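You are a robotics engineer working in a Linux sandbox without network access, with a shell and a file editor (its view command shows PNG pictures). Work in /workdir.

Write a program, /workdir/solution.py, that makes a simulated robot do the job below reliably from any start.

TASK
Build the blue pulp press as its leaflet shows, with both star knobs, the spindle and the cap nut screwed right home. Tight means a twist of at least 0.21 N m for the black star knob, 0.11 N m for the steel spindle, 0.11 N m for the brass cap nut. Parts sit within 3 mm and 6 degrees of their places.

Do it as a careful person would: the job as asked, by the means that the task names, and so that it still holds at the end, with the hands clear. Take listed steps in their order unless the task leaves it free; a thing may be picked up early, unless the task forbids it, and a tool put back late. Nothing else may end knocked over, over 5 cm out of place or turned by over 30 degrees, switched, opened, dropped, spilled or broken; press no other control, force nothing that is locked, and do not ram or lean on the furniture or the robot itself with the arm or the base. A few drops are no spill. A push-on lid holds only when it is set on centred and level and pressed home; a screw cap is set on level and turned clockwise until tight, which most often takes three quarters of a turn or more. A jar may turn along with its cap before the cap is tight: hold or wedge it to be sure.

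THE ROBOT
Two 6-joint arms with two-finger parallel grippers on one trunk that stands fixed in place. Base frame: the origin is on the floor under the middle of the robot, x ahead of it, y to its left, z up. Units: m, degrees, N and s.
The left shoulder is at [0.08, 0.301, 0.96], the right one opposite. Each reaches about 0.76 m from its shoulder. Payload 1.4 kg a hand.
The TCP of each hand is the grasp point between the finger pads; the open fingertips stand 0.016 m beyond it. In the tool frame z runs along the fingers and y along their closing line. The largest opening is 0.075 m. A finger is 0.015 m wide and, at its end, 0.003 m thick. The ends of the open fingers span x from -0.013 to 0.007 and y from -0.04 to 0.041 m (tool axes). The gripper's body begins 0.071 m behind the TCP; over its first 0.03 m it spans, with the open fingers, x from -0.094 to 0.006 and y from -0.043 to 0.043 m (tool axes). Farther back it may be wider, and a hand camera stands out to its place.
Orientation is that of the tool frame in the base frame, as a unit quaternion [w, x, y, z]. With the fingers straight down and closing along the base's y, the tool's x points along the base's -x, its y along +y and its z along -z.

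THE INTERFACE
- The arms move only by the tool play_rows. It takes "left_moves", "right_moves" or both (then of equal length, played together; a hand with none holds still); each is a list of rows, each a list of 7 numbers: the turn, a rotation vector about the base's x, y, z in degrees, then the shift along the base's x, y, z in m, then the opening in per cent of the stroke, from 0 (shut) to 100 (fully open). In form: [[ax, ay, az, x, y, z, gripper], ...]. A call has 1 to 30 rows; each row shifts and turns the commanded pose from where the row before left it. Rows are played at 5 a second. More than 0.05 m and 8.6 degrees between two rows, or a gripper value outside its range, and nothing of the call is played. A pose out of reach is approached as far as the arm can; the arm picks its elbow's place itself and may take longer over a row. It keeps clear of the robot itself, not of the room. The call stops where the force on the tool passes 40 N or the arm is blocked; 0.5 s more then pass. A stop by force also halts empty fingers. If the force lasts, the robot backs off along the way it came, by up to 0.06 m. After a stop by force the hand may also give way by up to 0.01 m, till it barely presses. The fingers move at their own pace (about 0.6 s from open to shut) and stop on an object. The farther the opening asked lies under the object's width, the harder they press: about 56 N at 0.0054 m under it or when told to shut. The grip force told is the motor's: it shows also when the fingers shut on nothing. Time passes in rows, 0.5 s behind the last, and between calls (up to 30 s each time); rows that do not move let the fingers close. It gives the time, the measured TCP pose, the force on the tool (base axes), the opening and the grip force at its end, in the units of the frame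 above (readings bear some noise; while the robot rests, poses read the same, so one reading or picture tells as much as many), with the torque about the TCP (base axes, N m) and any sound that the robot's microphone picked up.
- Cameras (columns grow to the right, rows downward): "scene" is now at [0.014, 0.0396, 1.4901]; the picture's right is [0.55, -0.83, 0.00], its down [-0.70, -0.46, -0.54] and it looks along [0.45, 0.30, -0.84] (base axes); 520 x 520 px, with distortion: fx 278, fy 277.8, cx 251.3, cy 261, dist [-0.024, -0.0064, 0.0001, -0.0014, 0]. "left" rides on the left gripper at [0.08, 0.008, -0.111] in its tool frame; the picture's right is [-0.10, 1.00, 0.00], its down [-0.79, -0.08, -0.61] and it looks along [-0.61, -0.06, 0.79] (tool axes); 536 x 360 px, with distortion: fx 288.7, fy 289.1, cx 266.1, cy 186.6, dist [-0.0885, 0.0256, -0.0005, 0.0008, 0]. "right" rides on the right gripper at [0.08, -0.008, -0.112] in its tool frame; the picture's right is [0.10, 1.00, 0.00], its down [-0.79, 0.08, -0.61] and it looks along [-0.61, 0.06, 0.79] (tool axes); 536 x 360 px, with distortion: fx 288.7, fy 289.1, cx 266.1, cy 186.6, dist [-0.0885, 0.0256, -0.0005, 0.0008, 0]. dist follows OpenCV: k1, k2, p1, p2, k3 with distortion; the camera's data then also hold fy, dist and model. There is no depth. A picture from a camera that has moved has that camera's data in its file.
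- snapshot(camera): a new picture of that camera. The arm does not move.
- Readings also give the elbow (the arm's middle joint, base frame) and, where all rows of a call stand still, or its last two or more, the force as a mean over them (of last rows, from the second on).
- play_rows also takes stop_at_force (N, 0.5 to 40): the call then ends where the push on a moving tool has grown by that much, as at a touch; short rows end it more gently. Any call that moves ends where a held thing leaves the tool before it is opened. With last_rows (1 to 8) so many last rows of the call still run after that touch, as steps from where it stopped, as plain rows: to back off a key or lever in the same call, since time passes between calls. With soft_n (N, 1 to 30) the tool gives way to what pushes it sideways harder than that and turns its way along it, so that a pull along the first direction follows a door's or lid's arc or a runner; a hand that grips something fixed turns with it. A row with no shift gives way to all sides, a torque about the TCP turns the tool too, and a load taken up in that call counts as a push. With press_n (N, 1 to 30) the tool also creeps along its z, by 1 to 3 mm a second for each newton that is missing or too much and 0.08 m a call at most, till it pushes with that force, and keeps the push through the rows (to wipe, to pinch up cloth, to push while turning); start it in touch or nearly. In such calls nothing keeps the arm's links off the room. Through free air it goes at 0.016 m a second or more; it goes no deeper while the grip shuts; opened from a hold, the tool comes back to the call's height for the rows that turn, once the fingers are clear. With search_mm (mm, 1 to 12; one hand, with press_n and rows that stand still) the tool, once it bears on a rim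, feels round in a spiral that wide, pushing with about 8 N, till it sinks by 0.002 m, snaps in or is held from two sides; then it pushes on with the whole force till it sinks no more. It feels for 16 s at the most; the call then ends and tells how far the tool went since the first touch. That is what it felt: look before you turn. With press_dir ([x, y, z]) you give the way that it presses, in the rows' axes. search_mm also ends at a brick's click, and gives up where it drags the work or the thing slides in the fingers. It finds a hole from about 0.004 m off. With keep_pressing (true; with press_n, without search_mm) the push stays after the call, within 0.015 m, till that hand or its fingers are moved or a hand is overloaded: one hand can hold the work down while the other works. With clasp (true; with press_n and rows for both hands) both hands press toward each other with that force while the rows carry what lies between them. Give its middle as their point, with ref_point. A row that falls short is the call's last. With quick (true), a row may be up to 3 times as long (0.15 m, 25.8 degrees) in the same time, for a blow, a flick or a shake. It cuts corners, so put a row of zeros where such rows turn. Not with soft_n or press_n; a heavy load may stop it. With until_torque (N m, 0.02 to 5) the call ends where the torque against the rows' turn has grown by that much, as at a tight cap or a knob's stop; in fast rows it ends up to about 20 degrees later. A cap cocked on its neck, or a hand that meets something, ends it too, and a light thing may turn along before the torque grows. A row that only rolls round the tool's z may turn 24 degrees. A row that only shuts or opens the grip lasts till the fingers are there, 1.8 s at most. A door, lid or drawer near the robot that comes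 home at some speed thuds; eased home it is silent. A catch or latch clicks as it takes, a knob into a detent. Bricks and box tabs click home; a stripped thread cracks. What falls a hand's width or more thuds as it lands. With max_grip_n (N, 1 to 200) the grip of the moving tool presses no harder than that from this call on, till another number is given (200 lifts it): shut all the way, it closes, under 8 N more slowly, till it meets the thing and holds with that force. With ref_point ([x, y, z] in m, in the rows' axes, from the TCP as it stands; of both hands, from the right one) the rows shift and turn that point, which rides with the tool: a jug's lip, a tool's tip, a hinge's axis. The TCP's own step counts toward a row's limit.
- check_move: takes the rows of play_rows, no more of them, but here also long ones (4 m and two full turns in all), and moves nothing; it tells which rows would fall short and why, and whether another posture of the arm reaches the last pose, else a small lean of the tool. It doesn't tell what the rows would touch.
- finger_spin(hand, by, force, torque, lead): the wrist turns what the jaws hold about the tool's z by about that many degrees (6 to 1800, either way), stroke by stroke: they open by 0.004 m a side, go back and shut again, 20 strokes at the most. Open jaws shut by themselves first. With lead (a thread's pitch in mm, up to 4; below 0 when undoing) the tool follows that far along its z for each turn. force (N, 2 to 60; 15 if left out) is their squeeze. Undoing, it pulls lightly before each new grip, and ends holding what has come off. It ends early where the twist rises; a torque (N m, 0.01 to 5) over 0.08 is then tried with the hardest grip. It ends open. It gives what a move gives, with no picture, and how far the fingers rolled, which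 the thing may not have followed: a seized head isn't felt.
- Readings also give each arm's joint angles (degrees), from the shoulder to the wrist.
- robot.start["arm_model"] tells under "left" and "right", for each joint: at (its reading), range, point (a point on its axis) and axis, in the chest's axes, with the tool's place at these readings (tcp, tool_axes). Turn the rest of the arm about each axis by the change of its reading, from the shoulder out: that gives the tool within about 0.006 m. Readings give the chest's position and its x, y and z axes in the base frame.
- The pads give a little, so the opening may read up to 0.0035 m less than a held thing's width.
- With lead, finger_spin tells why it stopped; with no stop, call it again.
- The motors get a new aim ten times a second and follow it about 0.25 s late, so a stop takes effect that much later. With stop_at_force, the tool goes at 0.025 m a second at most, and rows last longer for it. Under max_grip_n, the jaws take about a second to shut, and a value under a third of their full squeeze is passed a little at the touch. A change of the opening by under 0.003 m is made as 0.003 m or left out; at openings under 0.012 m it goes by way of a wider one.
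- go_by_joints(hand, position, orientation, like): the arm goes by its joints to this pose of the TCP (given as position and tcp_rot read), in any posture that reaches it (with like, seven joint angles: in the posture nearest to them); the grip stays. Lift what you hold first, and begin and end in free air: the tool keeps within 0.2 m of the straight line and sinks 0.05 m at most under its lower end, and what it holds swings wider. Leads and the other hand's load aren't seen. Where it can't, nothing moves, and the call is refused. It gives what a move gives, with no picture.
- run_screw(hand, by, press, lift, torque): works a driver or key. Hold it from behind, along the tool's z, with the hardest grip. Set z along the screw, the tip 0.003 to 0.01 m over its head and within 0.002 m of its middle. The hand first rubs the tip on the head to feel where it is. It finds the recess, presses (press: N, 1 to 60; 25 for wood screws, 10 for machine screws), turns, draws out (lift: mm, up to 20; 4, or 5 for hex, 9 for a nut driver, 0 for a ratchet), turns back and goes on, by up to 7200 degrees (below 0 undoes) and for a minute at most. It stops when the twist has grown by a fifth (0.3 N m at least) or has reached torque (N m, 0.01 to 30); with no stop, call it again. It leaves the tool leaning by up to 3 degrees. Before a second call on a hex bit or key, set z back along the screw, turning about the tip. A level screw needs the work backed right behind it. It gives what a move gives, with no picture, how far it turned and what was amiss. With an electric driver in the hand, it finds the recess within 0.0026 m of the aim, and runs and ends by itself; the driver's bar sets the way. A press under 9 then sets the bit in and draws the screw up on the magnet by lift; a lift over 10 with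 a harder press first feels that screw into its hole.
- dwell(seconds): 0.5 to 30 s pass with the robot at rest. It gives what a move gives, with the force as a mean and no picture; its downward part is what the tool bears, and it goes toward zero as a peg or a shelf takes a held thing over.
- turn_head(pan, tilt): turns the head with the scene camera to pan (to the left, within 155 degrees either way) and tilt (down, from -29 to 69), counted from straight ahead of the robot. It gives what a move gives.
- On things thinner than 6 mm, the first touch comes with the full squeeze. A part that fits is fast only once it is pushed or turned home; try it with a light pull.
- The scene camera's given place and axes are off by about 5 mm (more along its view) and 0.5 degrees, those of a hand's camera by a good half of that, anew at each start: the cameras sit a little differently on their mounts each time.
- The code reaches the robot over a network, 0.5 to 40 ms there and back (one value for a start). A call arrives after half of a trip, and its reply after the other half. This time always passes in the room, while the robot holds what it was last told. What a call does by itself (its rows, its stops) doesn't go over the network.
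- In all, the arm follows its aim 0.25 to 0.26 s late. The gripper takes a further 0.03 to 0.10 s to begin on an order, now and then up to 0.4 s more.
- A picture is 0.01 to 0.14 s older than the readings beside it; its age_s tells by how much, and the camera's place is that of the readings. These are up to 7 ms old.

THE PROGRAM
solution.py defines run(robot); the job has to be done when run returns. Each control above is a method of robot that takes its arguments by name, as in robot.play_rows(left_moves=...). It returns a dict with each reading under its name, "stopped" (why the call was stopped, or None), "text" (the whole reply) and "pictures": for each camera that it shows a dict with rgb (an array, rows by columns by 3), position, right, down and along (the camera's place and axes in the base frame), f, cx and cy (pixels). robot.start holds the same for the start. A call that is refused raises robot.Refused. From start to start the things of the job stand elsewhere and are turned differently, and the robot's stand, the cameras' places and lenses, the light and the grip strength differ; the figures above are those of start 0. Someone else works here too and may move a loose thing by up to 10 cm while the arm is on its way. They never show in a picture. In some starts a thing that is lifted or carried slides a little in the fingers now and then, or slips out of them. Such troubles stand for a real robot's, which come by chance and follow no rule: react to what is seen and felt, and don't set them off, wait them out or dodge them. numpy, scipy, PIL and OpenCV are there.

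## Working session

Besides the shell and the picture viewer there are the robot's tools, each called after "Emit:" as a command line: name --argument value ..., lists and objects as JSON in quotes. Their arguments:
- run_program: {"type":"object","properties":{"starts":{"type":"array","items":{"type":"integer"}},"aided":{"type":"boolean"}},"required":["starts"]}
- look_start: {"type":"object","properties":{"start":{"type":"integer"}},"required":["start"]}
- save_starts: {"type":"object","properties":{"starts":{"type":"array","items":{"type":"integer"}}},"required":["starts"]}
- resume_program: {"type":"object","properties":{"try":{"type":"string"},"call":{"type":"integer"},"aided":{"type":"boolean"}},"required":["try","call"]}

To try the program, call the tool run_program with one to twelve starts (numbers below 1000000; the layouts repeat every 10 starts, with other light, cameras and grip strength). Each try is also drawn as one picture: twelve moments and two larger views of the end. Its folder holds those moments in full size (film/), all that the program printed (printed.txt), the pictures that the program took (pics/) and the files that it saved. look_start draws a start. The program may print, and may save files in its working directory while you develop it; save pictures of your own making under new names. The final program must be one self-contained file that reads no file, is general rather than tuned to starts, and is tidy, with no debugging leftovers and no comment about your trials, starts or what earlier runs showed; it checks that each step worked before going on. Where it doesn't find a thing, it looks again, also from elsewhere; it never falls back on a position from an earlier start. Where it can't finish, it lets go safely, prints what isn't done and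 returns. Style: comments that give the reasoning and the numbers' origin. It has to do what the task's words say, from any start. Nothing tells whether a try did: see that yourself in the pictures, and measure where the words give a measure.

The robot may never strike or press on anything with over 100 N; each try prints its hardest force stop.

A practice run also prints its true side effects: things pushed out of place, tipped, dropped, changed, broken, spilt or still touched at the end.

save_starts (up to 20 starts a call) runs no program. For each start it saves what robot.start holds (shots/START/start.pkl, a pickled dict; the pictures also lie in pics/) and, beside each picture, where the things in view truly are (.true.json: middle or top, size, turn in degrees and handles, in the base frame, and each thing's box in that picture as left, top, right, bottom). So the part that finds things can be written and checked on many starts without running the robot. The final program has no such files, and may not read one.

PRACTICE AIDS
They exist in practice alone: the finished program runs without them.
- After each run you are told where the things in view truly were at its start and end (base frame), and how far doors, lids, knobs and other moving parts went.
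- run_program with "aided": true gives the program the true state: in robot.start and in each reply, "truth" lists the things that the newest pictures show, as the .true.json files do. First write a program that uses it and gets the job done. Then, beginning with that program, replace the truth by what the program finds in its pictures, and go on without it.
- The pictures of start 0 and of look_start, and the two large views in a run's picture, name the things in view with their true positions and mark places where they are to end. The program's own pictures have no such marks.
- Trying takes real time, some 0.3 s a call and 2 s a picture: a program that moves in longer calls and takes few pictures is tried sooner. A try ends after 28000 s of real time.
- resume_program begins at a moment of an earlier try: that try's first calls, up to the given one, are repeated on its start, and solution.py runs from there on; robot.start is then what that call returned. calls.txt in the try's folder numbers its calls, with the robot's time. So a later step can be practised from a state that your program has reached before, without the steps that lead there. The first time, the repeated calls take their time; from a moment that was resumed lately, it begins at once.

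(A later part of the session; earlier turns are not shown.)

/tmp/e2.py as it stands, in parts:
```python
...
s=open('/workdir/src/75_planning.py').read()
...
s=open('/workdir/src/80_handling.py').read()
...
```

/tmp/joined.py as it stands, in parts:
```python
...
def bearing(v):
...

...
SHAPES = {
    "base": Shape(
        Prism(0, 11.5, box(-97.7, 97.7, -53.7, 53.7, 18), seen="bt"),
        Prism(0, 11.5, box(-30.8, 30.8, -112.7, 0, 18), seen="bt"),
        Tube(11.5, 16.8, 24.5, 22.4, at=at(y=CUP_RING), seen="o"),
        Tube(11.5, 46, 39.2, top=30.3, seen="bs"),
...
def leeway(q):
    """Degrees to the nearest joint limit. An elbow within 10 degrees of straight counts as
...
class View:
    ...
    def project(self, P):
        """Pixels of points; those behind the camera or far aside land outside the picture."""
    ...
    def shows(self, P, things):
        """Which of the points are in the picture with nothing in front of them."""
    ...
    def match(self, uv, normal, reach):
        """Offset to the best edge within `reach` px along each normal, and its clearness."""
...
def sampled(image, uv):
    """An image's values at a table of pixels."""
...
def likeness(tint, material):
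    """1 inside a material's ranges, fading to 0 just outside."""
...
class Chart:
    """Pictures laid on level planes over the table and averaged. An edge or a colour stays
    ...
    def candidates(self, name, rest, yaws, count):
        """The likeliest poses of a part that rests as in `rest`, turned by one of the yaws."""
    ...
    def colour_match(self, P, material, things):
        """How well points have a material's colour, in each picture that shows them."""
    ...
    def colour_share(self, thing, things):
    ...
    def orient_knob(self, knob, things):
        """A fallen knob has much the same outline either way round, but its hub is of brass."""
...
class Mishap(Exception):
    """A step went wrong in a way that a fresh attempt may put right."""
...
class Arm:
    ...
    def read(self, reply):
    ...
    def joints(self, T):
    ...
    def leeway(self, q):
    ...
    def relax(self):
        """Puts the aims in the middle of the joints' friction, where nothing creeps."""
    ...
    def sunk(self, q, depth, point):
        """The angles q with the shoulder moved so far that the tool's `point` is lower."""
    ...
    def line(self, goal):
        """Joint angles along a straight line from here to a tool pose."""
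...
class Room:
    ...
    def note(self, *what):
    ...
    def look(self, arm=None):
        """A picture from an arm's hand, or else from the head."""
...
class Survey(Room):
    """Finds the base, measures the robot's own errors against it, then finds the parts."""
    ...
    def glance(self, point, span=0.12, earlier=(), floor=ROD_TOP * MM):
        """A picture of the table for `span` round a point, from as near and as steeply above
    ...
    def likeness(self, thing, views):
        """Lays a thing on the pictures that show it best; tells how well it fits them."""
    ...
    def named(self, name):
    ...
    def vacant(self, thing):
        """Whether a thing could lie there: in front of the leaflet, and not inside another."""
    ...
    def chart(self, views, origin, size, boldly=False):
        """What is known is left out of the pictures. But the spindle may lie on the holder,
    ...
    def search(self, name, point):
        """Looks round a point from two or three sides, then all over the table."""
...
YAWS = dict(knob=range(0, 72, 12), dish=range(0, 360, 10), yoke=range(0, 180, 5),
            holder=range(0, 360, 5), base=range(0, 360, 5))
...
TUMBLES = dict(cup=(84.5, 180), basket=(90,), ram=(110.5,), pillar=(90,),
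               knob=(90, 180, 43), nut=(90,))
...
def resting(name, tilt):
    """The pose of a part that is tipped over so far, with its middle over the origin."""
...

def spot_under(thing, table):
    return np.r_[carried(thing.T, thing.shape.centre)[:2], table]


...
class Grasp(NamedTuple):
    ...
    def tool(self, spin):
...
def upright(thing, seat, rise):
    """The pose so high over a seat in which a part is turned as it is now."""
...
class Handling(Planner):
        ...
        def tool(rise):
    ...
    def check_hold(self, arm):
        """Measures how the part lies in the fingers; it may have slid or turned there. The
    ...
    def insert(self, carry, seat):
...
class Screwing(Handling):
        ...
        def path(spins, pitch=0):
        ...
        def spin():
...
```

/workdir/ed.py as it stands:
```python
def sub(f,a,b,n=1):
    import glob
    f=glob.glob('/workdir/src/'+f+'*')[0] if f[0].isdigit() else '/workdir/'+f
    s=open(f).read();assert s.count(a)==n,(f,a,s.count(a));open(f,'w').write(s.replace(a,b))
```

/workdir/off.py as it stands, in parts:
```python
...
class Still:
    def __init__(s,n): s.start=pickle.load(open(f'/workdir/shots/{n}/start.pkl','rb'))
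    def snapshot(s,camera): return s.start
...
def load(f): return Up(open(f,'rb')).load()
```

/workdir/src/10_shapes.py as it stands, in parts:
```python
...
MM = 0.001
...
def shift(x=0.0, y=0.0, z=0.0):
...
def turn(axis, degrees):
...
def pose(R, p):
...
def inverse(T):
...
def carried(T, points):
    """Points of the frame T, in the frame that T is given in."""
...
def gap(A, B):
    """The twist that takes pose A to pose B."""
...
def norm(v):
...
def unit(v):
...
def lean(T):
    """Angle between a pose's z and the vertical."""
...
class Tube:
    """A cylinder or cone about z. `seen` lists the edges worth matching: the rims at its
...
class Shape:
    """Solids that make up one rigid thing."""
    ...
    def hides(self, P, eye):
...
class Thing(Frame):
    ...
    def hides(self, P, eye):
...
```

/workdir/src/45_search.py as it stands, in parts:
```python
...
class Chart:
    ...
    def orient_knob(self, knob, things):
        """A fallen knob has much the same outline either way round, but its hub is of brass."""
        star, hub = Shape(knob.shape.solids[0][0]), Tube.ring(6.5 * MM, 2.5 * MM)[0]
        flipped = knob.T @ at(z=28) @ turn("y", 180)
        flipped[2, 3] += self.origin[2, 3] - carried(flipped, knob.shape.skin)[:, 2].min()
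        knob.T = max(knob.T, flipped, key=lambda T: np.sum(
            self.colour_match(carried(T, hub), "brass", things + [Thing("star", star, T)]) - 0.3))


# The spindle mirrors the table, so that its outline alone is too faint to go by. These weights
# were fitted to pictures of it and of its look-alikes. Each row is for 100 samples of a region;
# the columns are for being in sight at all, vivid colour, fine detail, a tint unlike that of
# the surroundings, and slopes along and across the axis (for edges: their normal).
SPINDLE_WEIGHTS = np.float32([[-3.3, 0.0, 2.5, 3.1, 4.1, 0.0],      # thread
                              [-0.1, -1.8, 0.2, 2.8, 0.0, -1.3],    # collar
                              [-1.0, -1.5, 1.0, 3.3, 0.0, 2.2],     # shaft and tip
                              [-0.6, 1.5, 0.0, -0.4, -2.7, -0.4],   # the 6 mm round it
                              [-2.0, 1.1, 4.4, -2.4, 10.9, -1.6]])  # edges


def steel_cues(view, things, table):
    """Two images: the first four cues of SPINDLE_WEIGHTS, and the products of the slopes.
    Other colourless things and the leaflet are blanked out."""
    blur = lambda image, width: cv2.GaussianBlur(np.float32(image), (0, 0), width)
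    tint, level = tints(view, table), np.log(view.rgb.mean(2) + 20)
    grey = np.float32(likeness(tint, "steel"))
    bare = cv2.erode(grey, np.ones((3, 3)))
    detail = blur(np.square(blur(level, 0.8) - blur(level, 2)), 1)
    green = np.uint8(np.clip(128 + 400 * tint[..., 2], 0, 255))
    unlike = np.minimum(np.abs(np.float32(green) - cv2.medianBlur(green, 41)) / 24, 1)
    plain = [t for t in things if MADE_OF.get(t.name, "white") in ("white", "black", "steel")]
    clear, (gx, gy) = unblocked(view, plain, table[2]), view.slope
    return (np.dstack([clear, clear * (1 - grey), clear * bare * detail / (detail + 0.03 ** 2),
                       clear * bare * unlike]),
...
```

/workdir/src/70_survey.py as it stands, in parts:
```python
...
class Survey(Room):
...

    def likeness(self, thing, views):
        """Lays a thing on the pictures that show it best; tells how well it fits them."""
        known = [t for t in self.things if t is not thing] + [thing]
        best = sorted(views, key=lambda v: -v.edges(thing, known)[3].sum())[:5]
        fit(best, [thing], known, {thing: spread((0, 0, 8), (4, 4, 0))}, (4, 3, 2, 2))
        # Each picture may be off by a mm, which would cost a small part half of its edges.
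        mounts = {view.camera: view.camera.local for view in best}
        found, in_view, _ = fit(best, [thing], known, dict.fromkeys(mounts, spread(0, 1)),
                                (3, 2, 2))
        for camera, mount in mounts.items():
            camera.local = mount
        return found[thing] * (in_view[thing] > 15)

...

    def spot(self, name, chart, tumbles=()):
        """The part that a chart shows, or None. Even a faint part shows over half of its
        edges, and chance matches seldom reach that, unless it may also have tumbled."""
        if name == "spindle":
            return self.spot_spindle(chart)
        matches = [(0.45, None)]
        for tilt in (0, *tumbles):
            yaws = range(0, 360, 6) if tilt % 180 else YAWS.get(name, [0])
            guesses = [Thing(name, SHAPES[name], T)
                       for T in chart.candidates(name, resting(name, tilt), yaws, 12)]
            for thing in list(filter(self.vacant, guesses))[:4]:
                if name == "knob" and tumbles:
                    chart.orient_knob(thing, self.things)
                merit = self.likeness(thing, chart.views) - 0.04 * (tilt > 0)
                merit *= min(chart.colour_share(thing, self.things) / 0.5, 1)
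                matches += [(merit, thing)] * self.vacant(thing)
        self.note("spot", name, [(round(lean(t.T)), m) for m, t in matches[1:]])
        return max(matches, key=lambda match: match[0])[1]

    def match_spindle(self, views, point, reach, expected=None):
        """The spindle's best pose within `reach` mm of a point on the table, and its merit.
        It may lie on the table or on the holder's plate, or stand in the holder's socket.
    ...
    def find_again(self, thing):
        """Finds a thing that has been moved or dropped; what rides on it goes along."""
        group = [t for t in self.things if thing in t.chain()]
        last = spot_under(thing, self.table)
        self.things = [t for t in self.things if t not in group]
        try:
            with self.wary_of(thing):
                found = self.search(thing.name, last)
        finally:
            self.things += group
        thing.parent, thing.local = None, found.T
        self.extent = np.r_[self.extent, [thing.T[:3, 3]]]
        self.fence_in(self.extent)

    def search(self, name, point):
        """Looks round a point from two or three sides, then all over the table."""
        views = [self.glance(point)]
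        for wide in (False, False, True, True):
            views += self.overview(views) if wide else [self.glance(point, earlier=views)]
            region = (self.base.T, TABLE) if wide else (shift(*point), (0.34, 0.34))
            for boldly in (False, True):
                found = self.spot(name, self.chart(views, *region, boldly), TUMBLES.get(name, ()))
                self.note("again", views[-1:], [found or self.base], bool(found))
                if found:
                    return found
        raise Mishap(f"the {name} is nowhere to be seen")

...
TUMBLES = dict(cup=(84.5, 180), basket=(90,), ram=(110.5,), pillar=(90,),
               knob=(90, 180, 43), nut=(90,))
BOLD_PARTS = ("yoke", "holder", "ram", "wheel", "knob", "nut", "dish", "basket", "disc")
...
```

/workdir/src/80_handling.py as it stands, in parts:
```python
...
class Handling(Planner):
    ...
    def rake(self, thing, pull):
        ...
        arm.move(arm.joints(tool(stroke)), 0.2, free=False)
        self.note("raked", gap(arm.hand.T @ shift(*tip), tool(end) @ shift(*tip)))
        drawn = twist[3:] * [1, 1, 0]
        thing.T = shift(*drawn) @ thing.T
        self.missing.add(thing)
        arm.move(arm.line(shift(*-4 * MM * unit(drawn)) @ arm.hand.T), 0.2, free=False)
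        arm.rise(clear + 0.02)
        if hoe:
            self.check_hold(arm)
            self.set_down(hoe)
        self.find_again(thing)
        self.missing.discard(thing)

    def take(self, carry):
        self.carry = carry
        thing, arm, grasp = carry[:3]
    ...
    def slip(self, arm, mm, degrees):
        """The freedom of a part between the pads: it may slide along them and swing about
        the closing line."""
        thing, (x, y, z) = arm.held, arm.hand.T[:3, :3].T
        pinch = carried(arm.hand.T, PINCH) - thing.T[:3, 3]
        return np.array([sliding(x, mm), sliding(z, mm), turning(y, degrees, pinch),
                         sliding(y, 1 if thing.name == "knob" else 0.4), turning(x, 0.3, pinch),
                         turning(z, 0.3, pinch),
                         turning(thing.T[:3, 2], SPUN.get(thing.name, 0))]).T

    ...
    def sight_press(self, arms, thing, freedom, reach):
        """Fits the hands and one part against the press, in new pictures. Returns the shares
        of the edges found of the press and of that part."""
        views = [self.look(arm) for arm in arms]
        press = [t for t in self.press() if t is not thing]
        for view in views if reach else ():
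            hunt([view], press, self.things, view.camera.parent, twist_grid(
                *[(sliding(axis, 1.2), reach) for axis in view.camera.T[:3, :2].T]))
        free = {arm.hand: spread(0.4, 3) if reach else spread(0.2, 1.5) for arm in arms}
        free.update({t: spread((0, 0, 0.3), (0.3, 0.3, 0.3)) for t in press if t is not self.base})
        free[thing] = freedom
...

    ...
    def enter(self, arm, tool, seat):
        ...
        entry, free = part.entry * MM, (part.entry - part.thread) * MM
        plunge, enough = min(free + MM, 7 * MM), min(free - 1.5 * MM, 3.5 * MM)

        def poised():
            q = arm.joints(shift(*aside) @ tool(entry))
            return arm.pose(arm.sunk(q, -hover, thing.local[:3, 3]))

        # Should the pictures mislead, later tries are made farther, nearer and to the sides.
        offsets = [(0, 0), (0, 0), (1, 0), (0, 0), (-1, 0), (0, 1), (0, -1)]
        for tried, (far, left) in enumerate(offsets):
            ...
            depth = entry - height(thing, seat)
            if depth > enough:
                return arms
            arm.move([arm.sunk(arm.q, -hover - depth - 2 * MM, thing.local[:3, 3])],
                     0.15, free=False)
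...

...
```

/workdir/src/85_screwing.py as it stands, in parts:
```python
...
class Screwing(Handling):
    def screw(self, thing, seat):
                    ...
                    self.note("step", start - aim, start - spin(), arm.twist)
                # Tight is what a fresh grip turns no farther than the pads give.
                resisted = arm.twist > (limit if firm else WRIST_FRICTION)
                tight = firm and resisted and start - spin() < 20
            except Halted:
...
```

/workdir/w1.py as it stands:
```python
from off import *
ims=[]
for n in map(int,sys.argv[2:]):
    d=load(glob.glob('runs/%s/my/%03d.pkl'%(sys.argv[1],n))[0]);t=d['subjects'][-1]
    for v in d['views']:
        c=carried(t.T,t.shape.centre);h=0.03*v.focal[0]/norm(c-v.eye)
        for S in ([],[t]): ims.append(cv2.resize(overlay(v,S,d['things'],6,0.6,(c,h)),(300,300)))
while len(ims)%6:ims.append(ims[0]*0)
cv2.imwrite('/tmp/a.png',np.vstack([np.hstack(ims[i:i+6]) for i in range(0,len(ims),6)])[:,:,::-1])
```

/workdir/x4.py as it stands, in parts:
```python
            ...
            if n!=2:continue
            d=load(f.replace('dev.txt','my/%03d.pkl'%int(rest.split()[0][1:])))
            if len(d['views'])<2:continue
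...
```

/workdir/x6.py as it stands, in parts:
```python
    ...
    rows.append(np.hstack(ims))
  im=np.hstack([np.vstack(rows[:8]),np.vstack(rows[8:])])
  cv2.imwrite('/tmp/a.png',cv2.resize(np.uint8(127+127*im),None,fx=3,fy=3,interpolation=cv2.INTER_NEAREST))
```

```bash
cd /workdir && cat > /tmp/e1.py <<'E'
import sys;sys.path.insert(0,'/workdir')
from ed import sub
# nut orientation
sub('45','''            self.colour_match(carried(T, hub), "brass", things + [Thing("star", star, T)]) - 0.3))
''','''            self.colour_match(carried(T, hub), "brass", things + [Thing("star", star, T)]) - 0.3))

    def orient_nut(self, nut, things, rests):
        """A fallen nut is so nearly a ball that its edges fit any way round. So each of its
        `rests` is drawn as a patch of brass with a dark bore, in cells of 1 mm, and compared
        with the nearest pictures, which may each be 6 mm off."""
        spot, bore = spot_under(nut, self.origin[2, 3]), Shape(Tube(-1, 0, 3.2))
        middle, poses, merits = spot + nut.shape.centre, shift(*spot) @ rests, np.zeros(len(rests))
        a, b = np.mgrid[-24:25, -24:25] * MM
        showing = [(view, tint) for view, tint in zip(self.views, self.tints)
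                   if view.shows(carried(nut.T, nut.shape.skin), things).mean() > 0.8]
        for view, tint in sorted(showing, key=lambda seen: norm(seen[0].eye - middle))[:4]:
            along = unit(middle - view.eye)
            aside = unit(np.cross(along, view.camera.T[:3, 1]))
            P = middle + a[..., None] * aside + b[..., None] * np.cross(along, aside)
            bright, warm, green = sampled(tint, view.project(P)).transpose(2, 0, 1)
            brass = np.clip((warm - 0.3) / 0.4, 0, 1) * np.clip(green / 0.14, 0, 1)
            brass *= np.clip(4 * bright / np.average(bright, weights=brass + 1e-6) - 2, -1, 1)
            behind = (P + 0.03 * unit(P - view.eye))[6:-6, 6:-6].reshape(-1, 3)
            for k, back in enumerate(inverse(poses)):
                Q, eye = carried(back, behind), carried(back, view.eye)
                drawn = nut.shape.hides(Q, eye) - 2 * (bore.hides(Q, eye) & (eye[2] < 0))
                drawn = cv2.GaussianBlur(np.float32(drawn.reshape(37, 37)), (0, 0), 0.7)
                overlaps = cv2.matchTemplate(np.float32(brass), drawn, cv2.TM_CCORR)
                merits[k] += 2 * overlaps.max() - np.square(drawn).sum()
        nut.T = poses[merits.argmax()]
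''')
sub('70','knob=(90, 180, 43), nut=(90,))','knob=(90, 180, 43), nut=(90, 131, 180))')
sub('70','''    def likeness(self, thing, views):
        """Lays a thing on the pictures that show it best; tells how well it fits them."""
        known = [t for t in self.things if t is not thing] + [thing]
''','''    def likeness(self, thing, views, others):
        """Lays a thing on the pictures that show it best; tells how well it fits them."""
        known = others + [thing]
''')
sub('70','''    def spot(self, name, chart, tumbles=()):
''','''    def spot(self, name, chart, tumbles=(), riders=()):
''')
sub('70','''        matches = [(0.45, None)]
        for tilt in (0, *tumbles):
            yaws = range(0, 360, 6) if tilt % 180 else YAWS.get(name, [0])
            guesses = [Thing(name, SHAPES[name], T)
                       for T in chart.candidates(name, resting(name, tilt), yaws, 12)]
            for thing in list(filter(self.vacant, guesses))[:4]:
                if name == "knob" and tumbles:
                    chart.orient_knob(thing, self.things)
                merit = self.likeness(thing, chart.views) - 0.04 * (tilt > 0)
                merit *= min(chart.colour_share(thing, self.things) / 0.5, 1)
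                matches += [(merit, thing)] * self.vacant(thing)
''','''        matches = [(0.45, None)]
        ways = [(resting(name, tilt), range(0, 360, 6) if tilt % 180 else YAWS.get(name, [0]))
                for tilt in (0, *tumbles)]
        for rest, yaws in ways:
            guesses = [Thing(name, SHAPES[name], T) for T in chart.candidates(name, rest, yaws, 12)]
            for thing in list(filter(self.vacant, guesses))[:4]:
                others = self.things + [Thing(t.name, t.shape, t.local, thing) for t in riders]
                if name == "knob" and tumbles:
                    chart.orient_knob(thing, others)
                if name == "nut" and tumbles and chart.colour_share(thing, others) > 0.2:
                    chart.orient_nut(thing, others, np.array(
                        [turn("z", yaw) @ T for T, turns in ways for yaw in turns[::2]]))
                merit = self.likeness(thing, chart.views, others) - 0.04 * (lean(thing.T) > 1)
                merit *= min(chart.colour_share(thing, others) / 0.5, 1)
                matches += [(merit, thing)] * self.vacant(thing)
''')
sub('70','found = self.search(thing.name, last)','found = self.search(thing.name, last, [t for t in group if t is not thing])')
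sub('70','''    def search(self, name, point):
''','''    def search(self, name, point, riders):
''')
sub('70','''                found = self.spot(name, self.chart(views, *region, boldly), TUMBLES.get(name, ()))
''','''                chart = self.chart(views, *region, boldly)
                found = self.spot(name, chart, TUMBLES.get(name, ()), riders)
''')
# screwing
sub('85','''                # Tight is what a fresh grip turns no farther than the pads give.
''','''                # Tight is what a fresh grip turns no farther than the pads give, or ride
                # over one of the nut's ten ribs.
''')
sub('85','start - spin() < 20','start - spin() < 32')
# handling
sub('80','''        """The freedom of a part between the pads: it may slide along them and swing about
        the closing line."""
        thing, (x, y, z) = arm.held, arm.hand.T[:3, :3].T
''','''        """The freedom of a part between the pads: it may slide along them and swing about
        the closing line. But a stubby part hardly swings, and pictures misjudge its lean."""
        thing, (x, y, z) = arm.held, arm.hand.T[:3, :3].T
        degrees *= thing.shape.radius > 0.022
''')
sub('80','''        views = [self.look(arm) for arm in arms]
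        press = [t for t in self.press() if t is not thing]
''','''        for watcher in arms[1:]:
            watcher.relax()     # it may have crept on, unread, while the other arm worked
        views = [self.look(arm) for arm in arms]
        press = [t for t in self.press() if t is not thing]
''')
sub('80','min(free - 1.5 * MM, 3.5 * MM)','min(free - 2.1 * MM, 3.5 * MM)')
sub('80','''            q = arm.joints(shift(*aside) @ tool(entry))
            return arm.pose(arm.sunk(q, -hover, thing.local[:3, 3]))
''','''            q = arm.joints(shift(*aside) @ tool(entry))
            if arm.leeway(q) < 0:
                raise Mishap(f"the {thing.name} has slid too far in the fingers")
            return arm.pose(arm.sunk(q, -hover, thing.local[:3, 3]))
''')
sub('80','''            if depth > enough:
                return arms
''','''            if depth > enough and norm(gap(thing.T, seat.T)[3:5]) < 6 * MM:
                return arms
''')
sub('90','''                try:
                    self.check_hold(arm)
                except Mishap:
                    self.missing.add(arm.held)
''','''                try:
                    self.check_hold(arm)
                except Mishap:
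                    self.missing.add(arm.held)
                if arm.held.name in TUMBLES:
                    self.missing.add(arm.held)      # it may have been taken the wrong way up
''')
E
python3 /tmp/e1.py && grep -n "self.likeness\|\.likeness(" src/* dev/* mock.py; sed -n 100,124p src/10_shapes.py; sed -n 25,58p src/10_shapes.py; python3 lint.py
cat > x7.py <<'E'
from off import *
import re
rows=[]
for f in sorted(glob.glob('runs/029_*/dev.txt'))+sorted(glob.glob('runs/028_*/dev.txt')):
    for l in open(f):
        m=re.match(r'\[(\d+)\] depth (\S+) \[(.*)\]',l)
        if m and float(m[2])>0.0019:
            g=[float(x) for x in m[3].split()];rows.append(round(np.hypot(g[3],g[4]),1))
print(sorted(rows)[-25:])
E
python3 x7.py
```

```text
src/70_survey.py:213:                merit = self.likeness(thing, chart.views, others) - 0.04 * (lean(thing.T) > 1)
    return [a.ravel() for a in np.meshgrid(*axes, indexing="ij")]


class Frame:
    """A pose that may ride on another: a part on the press or in a hand, a hand's camera."""

    def __init__(self, local, parent=None):
        self.local, self.parent = local, parent

    @property
    def T(self):
        return self.local if self.parent is None else self.parent.T @ self.local

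    @T.setter
    def T(self, T):
        self.local = squared(T if self.parent is None else inverse(self.parent.T) @ T)

    def attach(self, parent):
        T, self.parent = self.T, parent
        self.T = T

    def chain(self):
        return [self] + (self.parent.chain() if self.parent else [])



def shift(x=0.0, y=0.0, z=0.0):
    x, y, z = np.broadcast_arrays(x, y, z)
    T = np.tile(np.eye(4), x.shape + (1, 1))
    T[..., :3, 3] = np.stack([x, y, z], -1)
    return T


def turn(axis, degrees):
    a = np.radians(degrees)
    i, j = {"x": (1, 2), "y": (2, 0), "z": (0, 1)}[axis]
    T = np.tile(np.eye(4), np.shape(a) + (1, 1))
    T[..., i, i] = T[..., j, j] = np.cos(a)
    T[..., j, i], T[..., i, j] = np.sin(a), -np.sin(a)
    return T


def pose(R, p):
    T = shift(*np.moveaxis(np.asarray(p, float), -1, 0))
    T[..., :3, :3] = R
    return T


def inverse(T):
    R = np.swapaxes(T[..., :3, :3], -1, -2)
    return pose(R, -(R @ T[..., :3, 3:])[..., 0])


def squared(T):
    """T with its axes at right angles again; rounding errors would grow with each update."""
    U, _, V = np.linalg.svd(T[:3, :3])
    return pose(U @ V, T[:3, 3])


undefined set()
unused ['persistent_id', 'persistent_load', 'reducer_override', 'restore', 'sh', 'true_pose']
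[np.float64(2.4), np.float64(2.4), np.float64(2.4), np.float64(2.4), np.float64(2.4), np.float64(2.4), np.float64(2.5), np.float64(2.5), np.float64(2.5), np.float64(2.6), np.float64(2.7), np.float64(2.7), np.float64(2.8), np.float64(2.8), np.float64(2.9), np.float64(3.5), np.float64(3.5), np.float64(3.7), np.float64(4.0), np.float64(4.0), np.float64(4.2), np.float64(4.9), np.float64(6.7), np.float64(10.3), np.float64(12.6)]
```

```bash
cd /workdir && python3 - <<'E'
from ed import sub
sub('80','[3:5]) < 6 * MM:','[3:5]) < 8 * MM:')
E
cat > x8.py <<'E'
from off import *
def mk(things):
    J=Survey.__new__(Survey);J.things=things;J.base=[t for t in things if t.name=='base'][0] if any(t.name=='base' for t in things) else None
    J.note=lambda *a:print('    ',a[1],[(l,round(float(m),2)) for l,m in a[2] if m>0.4]) if os.environ.get('V') else None;return J
if 't' in sys.argv[1]:
  for ids in [(143,145),(145,147,149),(224,225),(225,),(237,),(289,290),(292,293),(295,296),(240,241),(271,272),(189,190)]:
    D=[load(f'runs/029_start141/my/{n:03d}.pkl') for n in ids];d=D[-1]
    if ids==(143,145):d=load('runs/029_start141/my/149.pkl')
    if ids==(237,):continue
    nut=d['subjects'][-1];J=mk([t for t in d['things'] if t.name!='nut']);J.table=J.base.T[2,3];t0=time.time()
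    f=J.spot('nut',J.chart([x['views'][0] for x in D],shift(*spot_under(nut,J.table)),(0.34,0.34)),TUMBLES['nut'])
    print(ids,[t.get('tilt') for t in d['truth'] if t['name'].endswith('nut')],f and (round(lean(f.T)),round(bearing(f.T[:3,2])),(spot_under(f,0)-spot_under(nut,0))*1e3),round(time.time()-t0,1))
if 'b' in sys.argv[1]:
  for run,ids in [('029_start141',(237,239))]:
    D=[load(f'runs/{run}/my/{n:03d}.pkl') for n in ids];old=load(f'runs/{run}/my/{ids[0]-2:03d}.pkl')
    base=[t for t in old['things'] if t.name=='base'][0];riders=[t for t in old['things'] if t.parent is base]
    J=mk([t for t in D[-1]['things']]);J.base=base;J.table=base.T[2,3];print([t.name for t in J.things],len(riders))
    for R in ((),riders):
        f=J.spot('base',J.chart([x['views'][0] for x in D],shift(*spot_under(base,J.table)),(0.34,0.34)),(),R)
        print(f and gap(f.T,base.T)*[1,1,1,1e3,1e3,1e3])
if 'u' in sys.argv[1]:
  for r in sorted(glob.glob('runs/029_*/log.pkl')):
    d=load(r);s=d['s'];nut=s.named('nut')[0];J=mk([t for t in s.things if t is not nut]);J.table=s.table
    V=[v for v in d['V'][1:] if v.shows(carried(nut.T,nut.shape.skin),J.things).mean()>0.9];V.sort(key=lambda v:norm(v.eye-nut.T[:3,3]));out=[]
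    for W in (V[:2],V[1:3],V[:4]):
        if len(W)<2:continue
        f=J.spot('nut',J.chart(W,shift(*spot_under(nut,J.table)),(0.34,0.34)),TUMBLES['nut'])
        out.append((f and round(lean(f.T)),[round(float(norm(v.eye-nut.T[:3,3])),2) for v in W]))
    print(r,out)
E
V=1 python3 x8.py tb; python3 x8.py u
```

```text
     nut [(131, 0.67), (131, 0.61)]
(143, 145) [130] (131, 91, array([0.67, 3.39, 0.  ])) 3.8
     nut [(131, 0.73), (131, 0.4), (131, 0.74), (131, 0.68), (131, 0.55), (131, 0.75)]
(145, 147, 149) [130] (131, 94, array([0.95, 3.33, 0.  ])) 3.7
     nut []
(224, 225) [131] None 3.3
     nut []
(225,) [131] None 1.7
     nut [(90, 0.42)]
(289, 290) [90] None 3.0
     nut [(0, 0.42), (90, 0.4), (90, 0.41)]
(292, 293) [90] None 3.2
     nut [(90, 0.65), (90, 0.43), (90, 0.42), (90, 0.64), (90, 0.41), (90, 0.63), (90, 0.52), (90, 0.64)]
(295, 296) [90] (90, -85, array([ 0.98, -3.4 ,  0.  ])) 3.6
     nut [(180, 0.45)]
(240, 241) [180] None 3.3
     nut [(0, 0.6), (0, 0.59)]
(271, 272) [180] (0, 0, array([-0.26,  0.19,  0.  ])) 3.2
     nut [(131, 0.47)]
(189, 190) [131] (131, 21, array([-4.69, -2.06,  0.  ])) 3.2
['leaflet', 'holder', 'nut'] 12
     base [(0, 0.48)]
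[ 0.    0.   -0.47  0.74 -1.51  0.  ]
     base [(0, 0.77)]
[ 0.    0.   -0.47  0.75 -1.55  0.  ]
runs/029_start140/log.pkl [(0, [0.41, 0.47]), (90, [0.47, 0.49]), (0, [0.41, 0.47, 0.49, 0.5])]
runs/029_start141/log.pkl [(0, [0.4, 0.41]), (0, [0.41, 0.42]), (0, [0.4, 0.41, 0.42, 0.64])]
runs/029_start142/log.pkl [(0, [0.4, 0.51]), (0, [0.51, 0.52]), (0, [0.4, 0.51, 0.52, 0.57])]
runs/029_start143/log.pkl [(0, [0.44, 0.59]), (0, [0.59, 0.63]), (0, [0.44, 0.59, 0.63, 0.69])]
runs/029_start144/log.pkl [(0, [0.43, 0.58]), (None, [0.58, 0.66]), (0, [0.43, 0.58, 0.66, 0.68])]
runs/029_start145/log.pkl [(0, [0.43, 0.54]), (0, [0.54, 0.66]), (0, [0.43, 0.54, 0.66, 0.73])]
runs/029_start146/log.pkl [(0, [0.43, 0.48]), (0, [0.48, 0.48]), (0, [0.43, 0.48, 0.48, 0.49])]
runs/029_start147/log.pkl [(None, [0.36, 0.41]), (0, [0.41, 0.41]), (0, [0.36, 0.41, 0.41, 0.42])]
runs/029_start148/log.pkl [(0, [0.4, 0.47]), (0, [0.47, 0.56]), (0, [0.4, 0.47, 0.56, 0.69])]
runs/029_start149/log.pkl [(0, [0.41, 0.41]), (90, [0.41, 0.42]), (90, [0.41, 0.41, 0.42, 0.42])]
```

```bash
cd /workdir && python3 - <<'E'
from ed import sub
sub('45','''    def orient_nut(self, nut, things, rests):
        """A fallen nut is so nearly a ball that its edges fit any way round. So each of its
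        `rests` is drawn as a patch of brass with a dark bore, in cells of 1 mm, and compared
        with the nearest pictures, which may each be 6 mm off."""
        spot, bore = spot_under(nut, self.origin[2, 3]), Shape(Tube(-1, 0, 3.2))
        middle, poses, merits = spot + nut.shape.centre, shift(*spot) @ rests, np.zeros(len(rests))
''','''    def orient_nut(self, nut, things):
        """A fallen nut is so nearly a ball that its edges fit any way round. So each way is
        drawn as a patch of brass with a dark bore, in cells of 1 mm, and compared with the
        nearest pictures, which may each be 6 mm off. In doubt it counts as upright."""
        spot, bore = spot_under(nut, self.origin[2, 3]), Shape(Tube(-1, 0, 3.2))
        poses = shift(*spot) @ [turn("z", yaw) @ rest for rest, yaws
                                in ways_to_rest("nut", TUMBLES["nut"]) for yaw in yaws[::2]]
        middle, merits = spot + nut.shape.centre, np.zeros(len(poses))
''')
sub('45','np.square(drawn).sum()\n','np.square(drawn).sum() + 10 * (k == 0)\n')
sub('70','''        ways = [(resting(name, tilt), range(0, 360, 6) if tilt % 180 else YAWS.get(name, [0]))
                for tilt in (0, *tumbles)]
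        for rest, yaws in ways:
''','''        for rest, yaws in ways_to_rest(name, tumbles):
''')
sub('70','''                    chart.orient_nut(thing, others, np.array(
                        [turn("z", yaw) @ T for T, turns in ways for yaw in turns[::2]]))
''','''                    chart.orient_nut(thing, others)
''')
sub('70','''def spot_under(thing, table):
''','''def ways_to_rest(name, tumbles):
    """Its poses upright and at the tilts `tumbles`, each with the yaws that look different."""
    return [(resting(name, tilt), range(0, 360, 6) if tilt % 180 else YAWS.get(name, [0]))
            for tilt in (0, *tumbles)]


def spot_under(thing, table):
''')
sub('70','''                found = self.search(thing.name, last, [t for t in group if t is not thing])
''','''                found = self.search(thing.name, last, [t for t in group if t is not thing])
                if thing.name == "nut":     # which way it lies shows only from close by
                    spot, views = spot_under(found, self.table), []
                    for _ in range(3):
                        views.append(self.glance(spot, 0.07, views))
                    self.chart(views, shift(*spot), (0.1, 0.1)).orient_nut(found, self.things)
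                    self.note("nut", views, [found], lean(found.T))
''')
E
python3 lint.py; python3 x8.py tu; cat > x9.py <<'E'
from off import *
import re
for f in sorted(glob.glob('runs/02[89]_*/dev.txt')):
    on=False;ids=[]
    for l in open(f):
        if ' plan nut' in l:on=True
        m=re.match(r'\[\d+\] eye #(\d+)',l)
        if on and m:ids.append(int(m[1]))
        if len(ids)==2:break
    if len(ids)<2:continue
    D=[load(f.replace('dev.txt','my/%03d.pkl'%n)) for n in ids];nut=D[-1]['subjects'][-1]
    Chart([d['views'][0] for d in D],shift(*spot_under(nut,nut.T[2,3])),(.1,.1)).orient_nut(nut,[t for t in D[-1]['things'] if t is not nut])
    print(round(lean(nut.T)),end=' ')
print()
for ids in [(150,151),(143,145),(147,149),(189,190),(224,225),(226,227),(240,241),(271,272),(289,290,291),(292,293,294),(295,296,297)]:
    D=[load('runs/029_start141/my/%03d.pkl'%n) for n in ids];d=load('runs/029_start141/my/149.pkl') if ids[0]==143 else D[-1];nut=d['subjects'][-1]
    tab=[t for t in d['things'] if t.name=='base'][0].T[2,3]
    Chart([d['views'][0] for d in D],shift(*spot_under(nut,tab)),(.1,.1)).orient_nut(nut,[t for t in d['things'] if t.name!='nut'])
    print(ids,[t.get('tilt') for t in d['truth'] if t['name'].endswith('nut')],round(lean(nut.T)),round(bearing(nut.T[:3,2])))
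E
python3 x9.py
```

```text
undefined set()
unused ['persistent_id', 'persistent_load', 'reducer_override', 'restore', 'sh', 'true_pose']
(143, 145) [130] (131, 91, array([0.67, 3.39, 0.  ])) 3.6
(145, 147, 149) [130] (131, 94, array([0.95, 3.33, 0.  ])) 3.4
(224, 225) [131] None 3.3
(225,) [131] None 1.7
(289, 290) [90] None 2.9
(292, 293) [90] None 3.2
(295, 296) [90] (90, -85, array([ 0.98, -3.4 ,  0.  ])) 3.6
(240, 241) [180] None 3.4
(271, 272) [180] (0, 0, array([-0.26,  0.19,  0.  ])) 3.4
(189, 190) [131] (131, 21, array([-4.69, -2.06,  0.  ])) 3.4
runs/029_start140/log.pkl [(0, [0.41, 0.47]), (0, [0.47, 0.49]), (0, [0.41, 0.47, 0.49, 0.5])]
runs/029_start141/log.pkl [(0, [0.4, 0.41]), (0, [0.41, 0.42]), (0, [0.4, 0.41, 0.42, 0.64])]
runs/029_start142/log.pkl [(0, [0.4, 0.51]), (0, [0.51, 0.52]), (0, [0.4, 0.51, 0.52, 0.57])]
runs/029_start143/log.pkl [(0, [0.44, 0.59]), (0, [0.59, 0.63]), (0, [0.44, 0.59, 0.63, 0.69])]
runs/029_start144/log.pkl [(0, [0.43, 0.58]), (None, [0.58, 0.66]), (0, [0.43, 0.58, 0.66, 0.68])]
runs/029_start145/log.pkl [(0, [0.43, 0.54]), (0, [0.54, 0.66]), (0, [0.43, 0.54, 0.66, 0.73])]
runs/029_start146/log.pkl [(0, [0.43, 0.48]), (0, [0.48, 0.48]), (0, [0.43, 0.48, 0.48, 0.49])]
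runs/029_start147/log.pkl [(0, [0.36, 0.41]), (0, [0.41, 0.41]), (0, [0.36, 0.41, 0.41, 0.42])]
runs/029_start148/log.pkl [(0, [0.4, 0.47]), (0, [0.47, 0.56]), (0, [0.4, 0.47, 0.56, 0.69])]
runs/029_start149/log.pkl [(0, [0.41, 0.41]), (90, [0.41, 0.42]), (0, [0.41, 0.41, 0.42, 0.42])]
0 0 0 0 0 0 0 0 0 0 0 0 0 0 0 0 0 0 0 
(150, 151) [130] 131 90
(143, 145) [130] 131 90
(147, 149) [130] 131 90
(189, 190) [131] 131 18
(224, 225) [131] 90 -174
(226, 227) [131] 131 -6
(240, 241) [180] 180 90
(271, 272) [180] 0 0
(289, 290, 291) [90] 90 -90
(292, 293, 294) [90] 90 -102
(295, 296, 297) [90] 90 -90
```

```bash
cd /workdir && python3 w1.py 029_start141 224 225 143 145 147 149 289 292 295 && sed -i 's/for g in \[(140,141).*\]\]:/for g in [(224,),(225,),(271,),(272,)]]:/; s/im=np.hstack(\[np.vstack(rows\[:8\]),np.vstack(rows\[8:\])\])/im=np.vstack(rows)/; s#/tmp/a.png#/tmp/b.png#' x6.py && python3 x6.py
```

```text
(224,) 1 true [131] -> 131 0 {0: 95, 90: 60, 131: 34, 180: 119} flip 81 0.1
(225,) 1 true [131] -> 131 0 {0: 65, 90: 62, 131: 26, 180: 121} flip 116 0.1
(271,) 1 true [180] -> 180 90 {0: 70, 90: 84, 131: 79, 180: 43} flip 0 0.1
(272,) 1 true [180] -> 180 90 {0: 79, 90: 99, 131: 84, 180: 68} flip 0 0.1
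```

View /tmp/a.png

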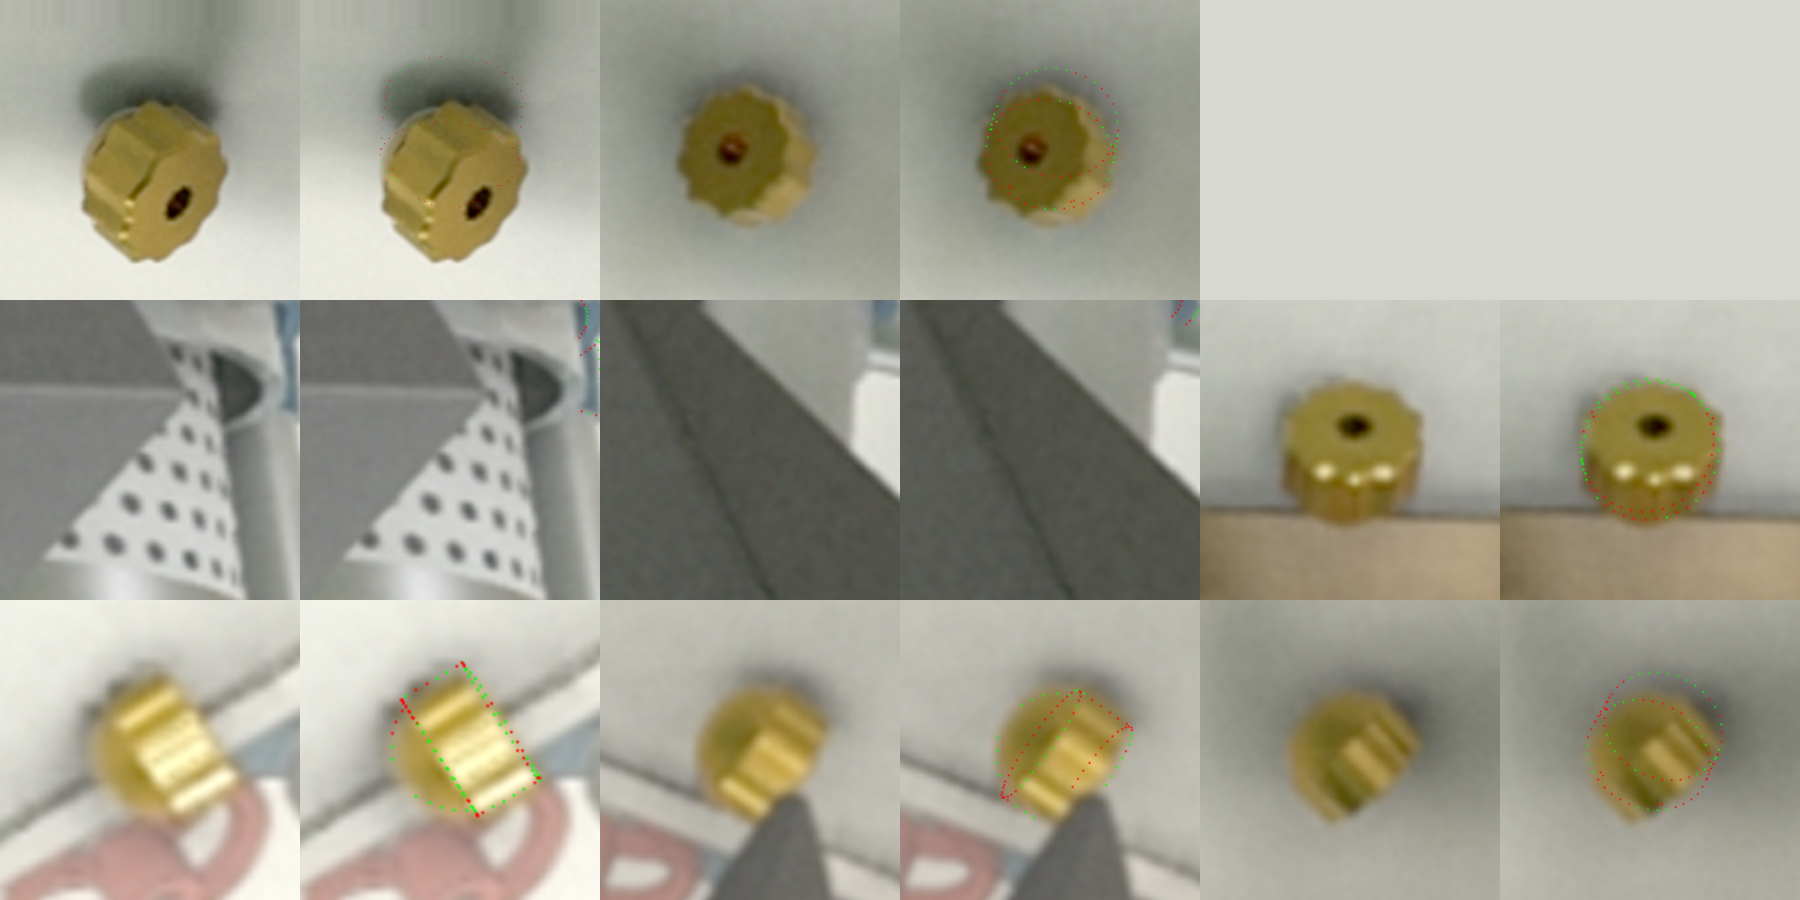

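```bash
cd /workdir && python3 - <<'E'
from ed import sub
s=open('src/45_search.py').read()
a=s.index('    def orient_nut');b=s.index('# The spindle mirrors the table, so that')
s=s[:a]+'''    def orient_nut(self, nut, things):
        """A fallen nut is so nearly a ball that its edges fit any way round. So each way is
        drawn as a patch of brass with a dark bore, in cells of 1 mm, and slid by up to 10 mm
        over the nearest pictures. In doubt it counts as upright."""
        spot, bore = spot_under(nut, self.origin[2, 3]), Shape(Tube(-1, 0, 3.2))
        poses = shift(*spot) @ [turn("z", yaw) @ rest for rest, yaws
                                in ways_to_rest("nut", TUMBLES["nut"]) for yaw in yaws[::2]]
        middle, (a, b) = spot + nut.shape.centre, np.mgrid[-28:29, -28:29] * MM
        showing = [(view, tint) for view, tint in zip(self.views, self.tints)
                   if view.shows(carried(nut.T, nut.shape.skin), things).mean() > 0.8]
        showing = sorted(showing, key=lambda seen: norm(seen[0].eye - middle))[:4]
        merits, moves = np.zeros(len(poses)), np.zeros((len(poses), 3))
        for view, tint in showing:
            along = unit(middle - view.eye)
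            aside = unit(np.cross(along, view.camera.T[:3, 1]))
            P = middle + a[..., None] * aside + b[..., None] * np.cross(along, aside)
            bright, warm, green = sampled(tint, view.project(P)).transpose(2, 0, 1)
            brass = np.clip((warm - 0.3) / 0.4, 0, 1) * np.clip(green / 0.14, 0, 1)
            brass *= np.clip(4 * bright / np.average(bright, weights=brass + 1e-6) - 2, -1, 1)
            behind = (P + 0.03 * unit(P - view.eye))[10:-10, 10:-10].reshape(-1, 3)
            for k, back in enumerate(inverse(poses)):
                Q, eye = carried(back, behind), carried(back, view.eye)
                drawn = nut.shape.hides(Q, eye) - 2 * (bore.hides(Q, eye) & (eye[2] < 0))
                drawn = cv2.GaussianBlur(np.float32(drawn.reshape(37, 37)), (0, 0), 0.7)
                overlaps = cv2.matchTemplate(np.float32(brass), drawn, cv2.TM_CCORR)
                merits[k] += 2 * overlaps.max() - np.square(drawn).sum() + 10 * (k == 0)
                move = P[18:-18, 18:-18].reshape(-1, 3)[overlaps.argmax()] - middle
                moves[k] += (move - along * move[2] / min(along[2], -0.3)) / len(showing)
        nut.T = shift(*moves[merits.argmax(), :2]) @ poses[merits.argmax()]


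'''+s[b:]
open('src/45_search.py','w').write(s)
E
python3 x9.py; V=1 python3 x8.py t;  python3 x8.py u
```

```text
0 0 0 0 0 0 0 0 0 0 0 0 0 0 0 0 0 0 0 
(150, 151) [130] 131 90
(143, 145) [130] 131 90
(147, 149) [130] 131 90
(189, 190) [131] 131 18
(224, 225) [131] 131 6
(226, 227) [131] 131 -6
(240, 241) [180] 180 90
(271, 272) [180] 180 90
(289, 290, 291) [90] 90 -90
(292, 293, 294) [90] 90 -102
(295, 296, 297) [90] 90 -90
     nut [(131, 0.61), (131, 0.61), (131, 0.62), (131, 0.59), (131, 0.62), (131, 0.61), (131, 0.61), (131, 0.63), (131, 0.6), (131, 0.62), (131, 0.61), (131, 0.63), (131, 0.61), (131, 0.62), (131, 0.61), (131, 0.61)]
(143, 145) [130] (131, 86, array([0.55, 3.57, 0.  ])) 3.1
     nut [(131, 0.69), (131, 0.69), (131, 0.66), (131, 0.64), (131, 0.66), (131, 0.69), (131, 0.66), (131, 0.66), (131, 0.66), (131, 0.66), (131, 0.66), (131, 0.66), (131, 0.7), (131, 0.7), (131, 0.42)]
(145, 147, 149) [130] (131, 87, array([0.12, 3.61, 0.  ])) 3.0
     nut []
(224, 225) [131] None 2.8
     nut []
(225,) [131] None 1.4
     nut [(90, 0.47), (90, 0.47), (90, 0.46), (90, 0.45), (90, 0.47), (90, 0.47), (90, 0.46), (90, 0.48), (90, 0.45), (90, 0.47)]
(289, 290) [90] (90, -90, array([-0.12, -0.21,  0.  ])) 2.6
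     nut [(90, 0.61), (0, 0.43), (90, 0.61), (90, 0.62), (90, 0.62), (0, 0.41), (90, 0.63), (90, 0.61), (90, 0.62), (90, 0.62), (0, 0.42), (90, 0.61), (90, 0.62), (90, 0.62), (90, 0.62)]
(292, 293) [90] (90, -100, array([0.02, 0.16, 0.  ])) 2.7
     nut [(90, 0.59), (90, 0.54), (90, 0.69), (90, 0.56), (90, 0.54), (90, 0.54), (90, 0.58), (90, 0.55), (90, 0.61), (90, 0.67), (90, 0.54), (90, 0.54)]
(295, 296) [90] (90, -82, array([ 1.14, -3.13,  0.  ])) 3.1
     nut [(180, 0.44), (180, 0.46), (180, 0.44), (180, 0.44), (180, 0.44), (180, 0.45), (180, 0.46), (0, 0.47), (180, 0.43), (180, 0.43), (180, 0.45), (180, 0.46), (180, 0.45), (180, 0.46)]
(240, 241) [180] (0, 0, array([11.75, -1.5 ,  0.  ])) 3.2
     nut [(0, 0.47)]
(271, 272) [180] (0, 0, array([-3.83, -0.15,  0.  ])) 3.2
     nut [(131, 0.46), (131, 0.46), (131, 0.45), (131, 0.46), (131, 0.47), (131, 0.45), (131, 0.47), (131, 0.5), (131, 0.46), (131, 0.42), (131, 0.46), (131, 0.44)]
(189, 190) [131] (131, 13, array([-4.4, -2.8,  0. ])) 3.1
runs/029_start140/log.pkl [(90, [0.41, 0.47]), (0, [0.47, 0.49]), (0, [0.41, 0.47, 0.49, 0.5])]
runs/029_start141/log.pkl [(0, [0.4, 0.41]), (0, [0.41, 0.42]), (0, [0.4, 0.41, 0.42, 0.64])]
runs/029_start142/log.pkl [(0, [0.4, 0.51]), (0, [0.51, 0.52]), (0, [0.4, 0.51, 0.52, 0.57])]
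runs/029_start143/log.pkl [(90, [0.44, 0.59]), (0, [0.59, 0.63]), (None, [0.44, 0.59, 0.63, 0.69])]
runs/029_start144/log.pkl [(0, [0.43, 0.58]), (None, [0.58, 0.66]), (0, [0.43, 0.58, 0.66, 0.68])]
runs/029_start145/log.pkl [(0, [0.43, 0.54]), (None, [0.54, 0.66]), (0, [0.43, 0.54, 0.66, 0.73])]
runs/029_start146/log.pkl [(0, [0.43, 0.48]), (0, [0.48, 0.48]), (0, [0.43, 0.48, 0.48, 0.49])]
runs/029_start147/log.pkl [(0, [0.36, 0.41]), (0, [0.41, 0.41]), (0, [0.36, 0.41, 0.41, 0.42])]
runs/029_start148/log.pkl [(0, [0.4, 0.47]), (0, [0.47, 0.56]), (0, [0.4, 0.47, 0.56, 0.69])]
runs/029_start149/log.pkl [(90, [0.41, 0.41]), (0, [0.41, 0.42]), (90, [0.41, 0.41, 0.42, 0.42])]
```

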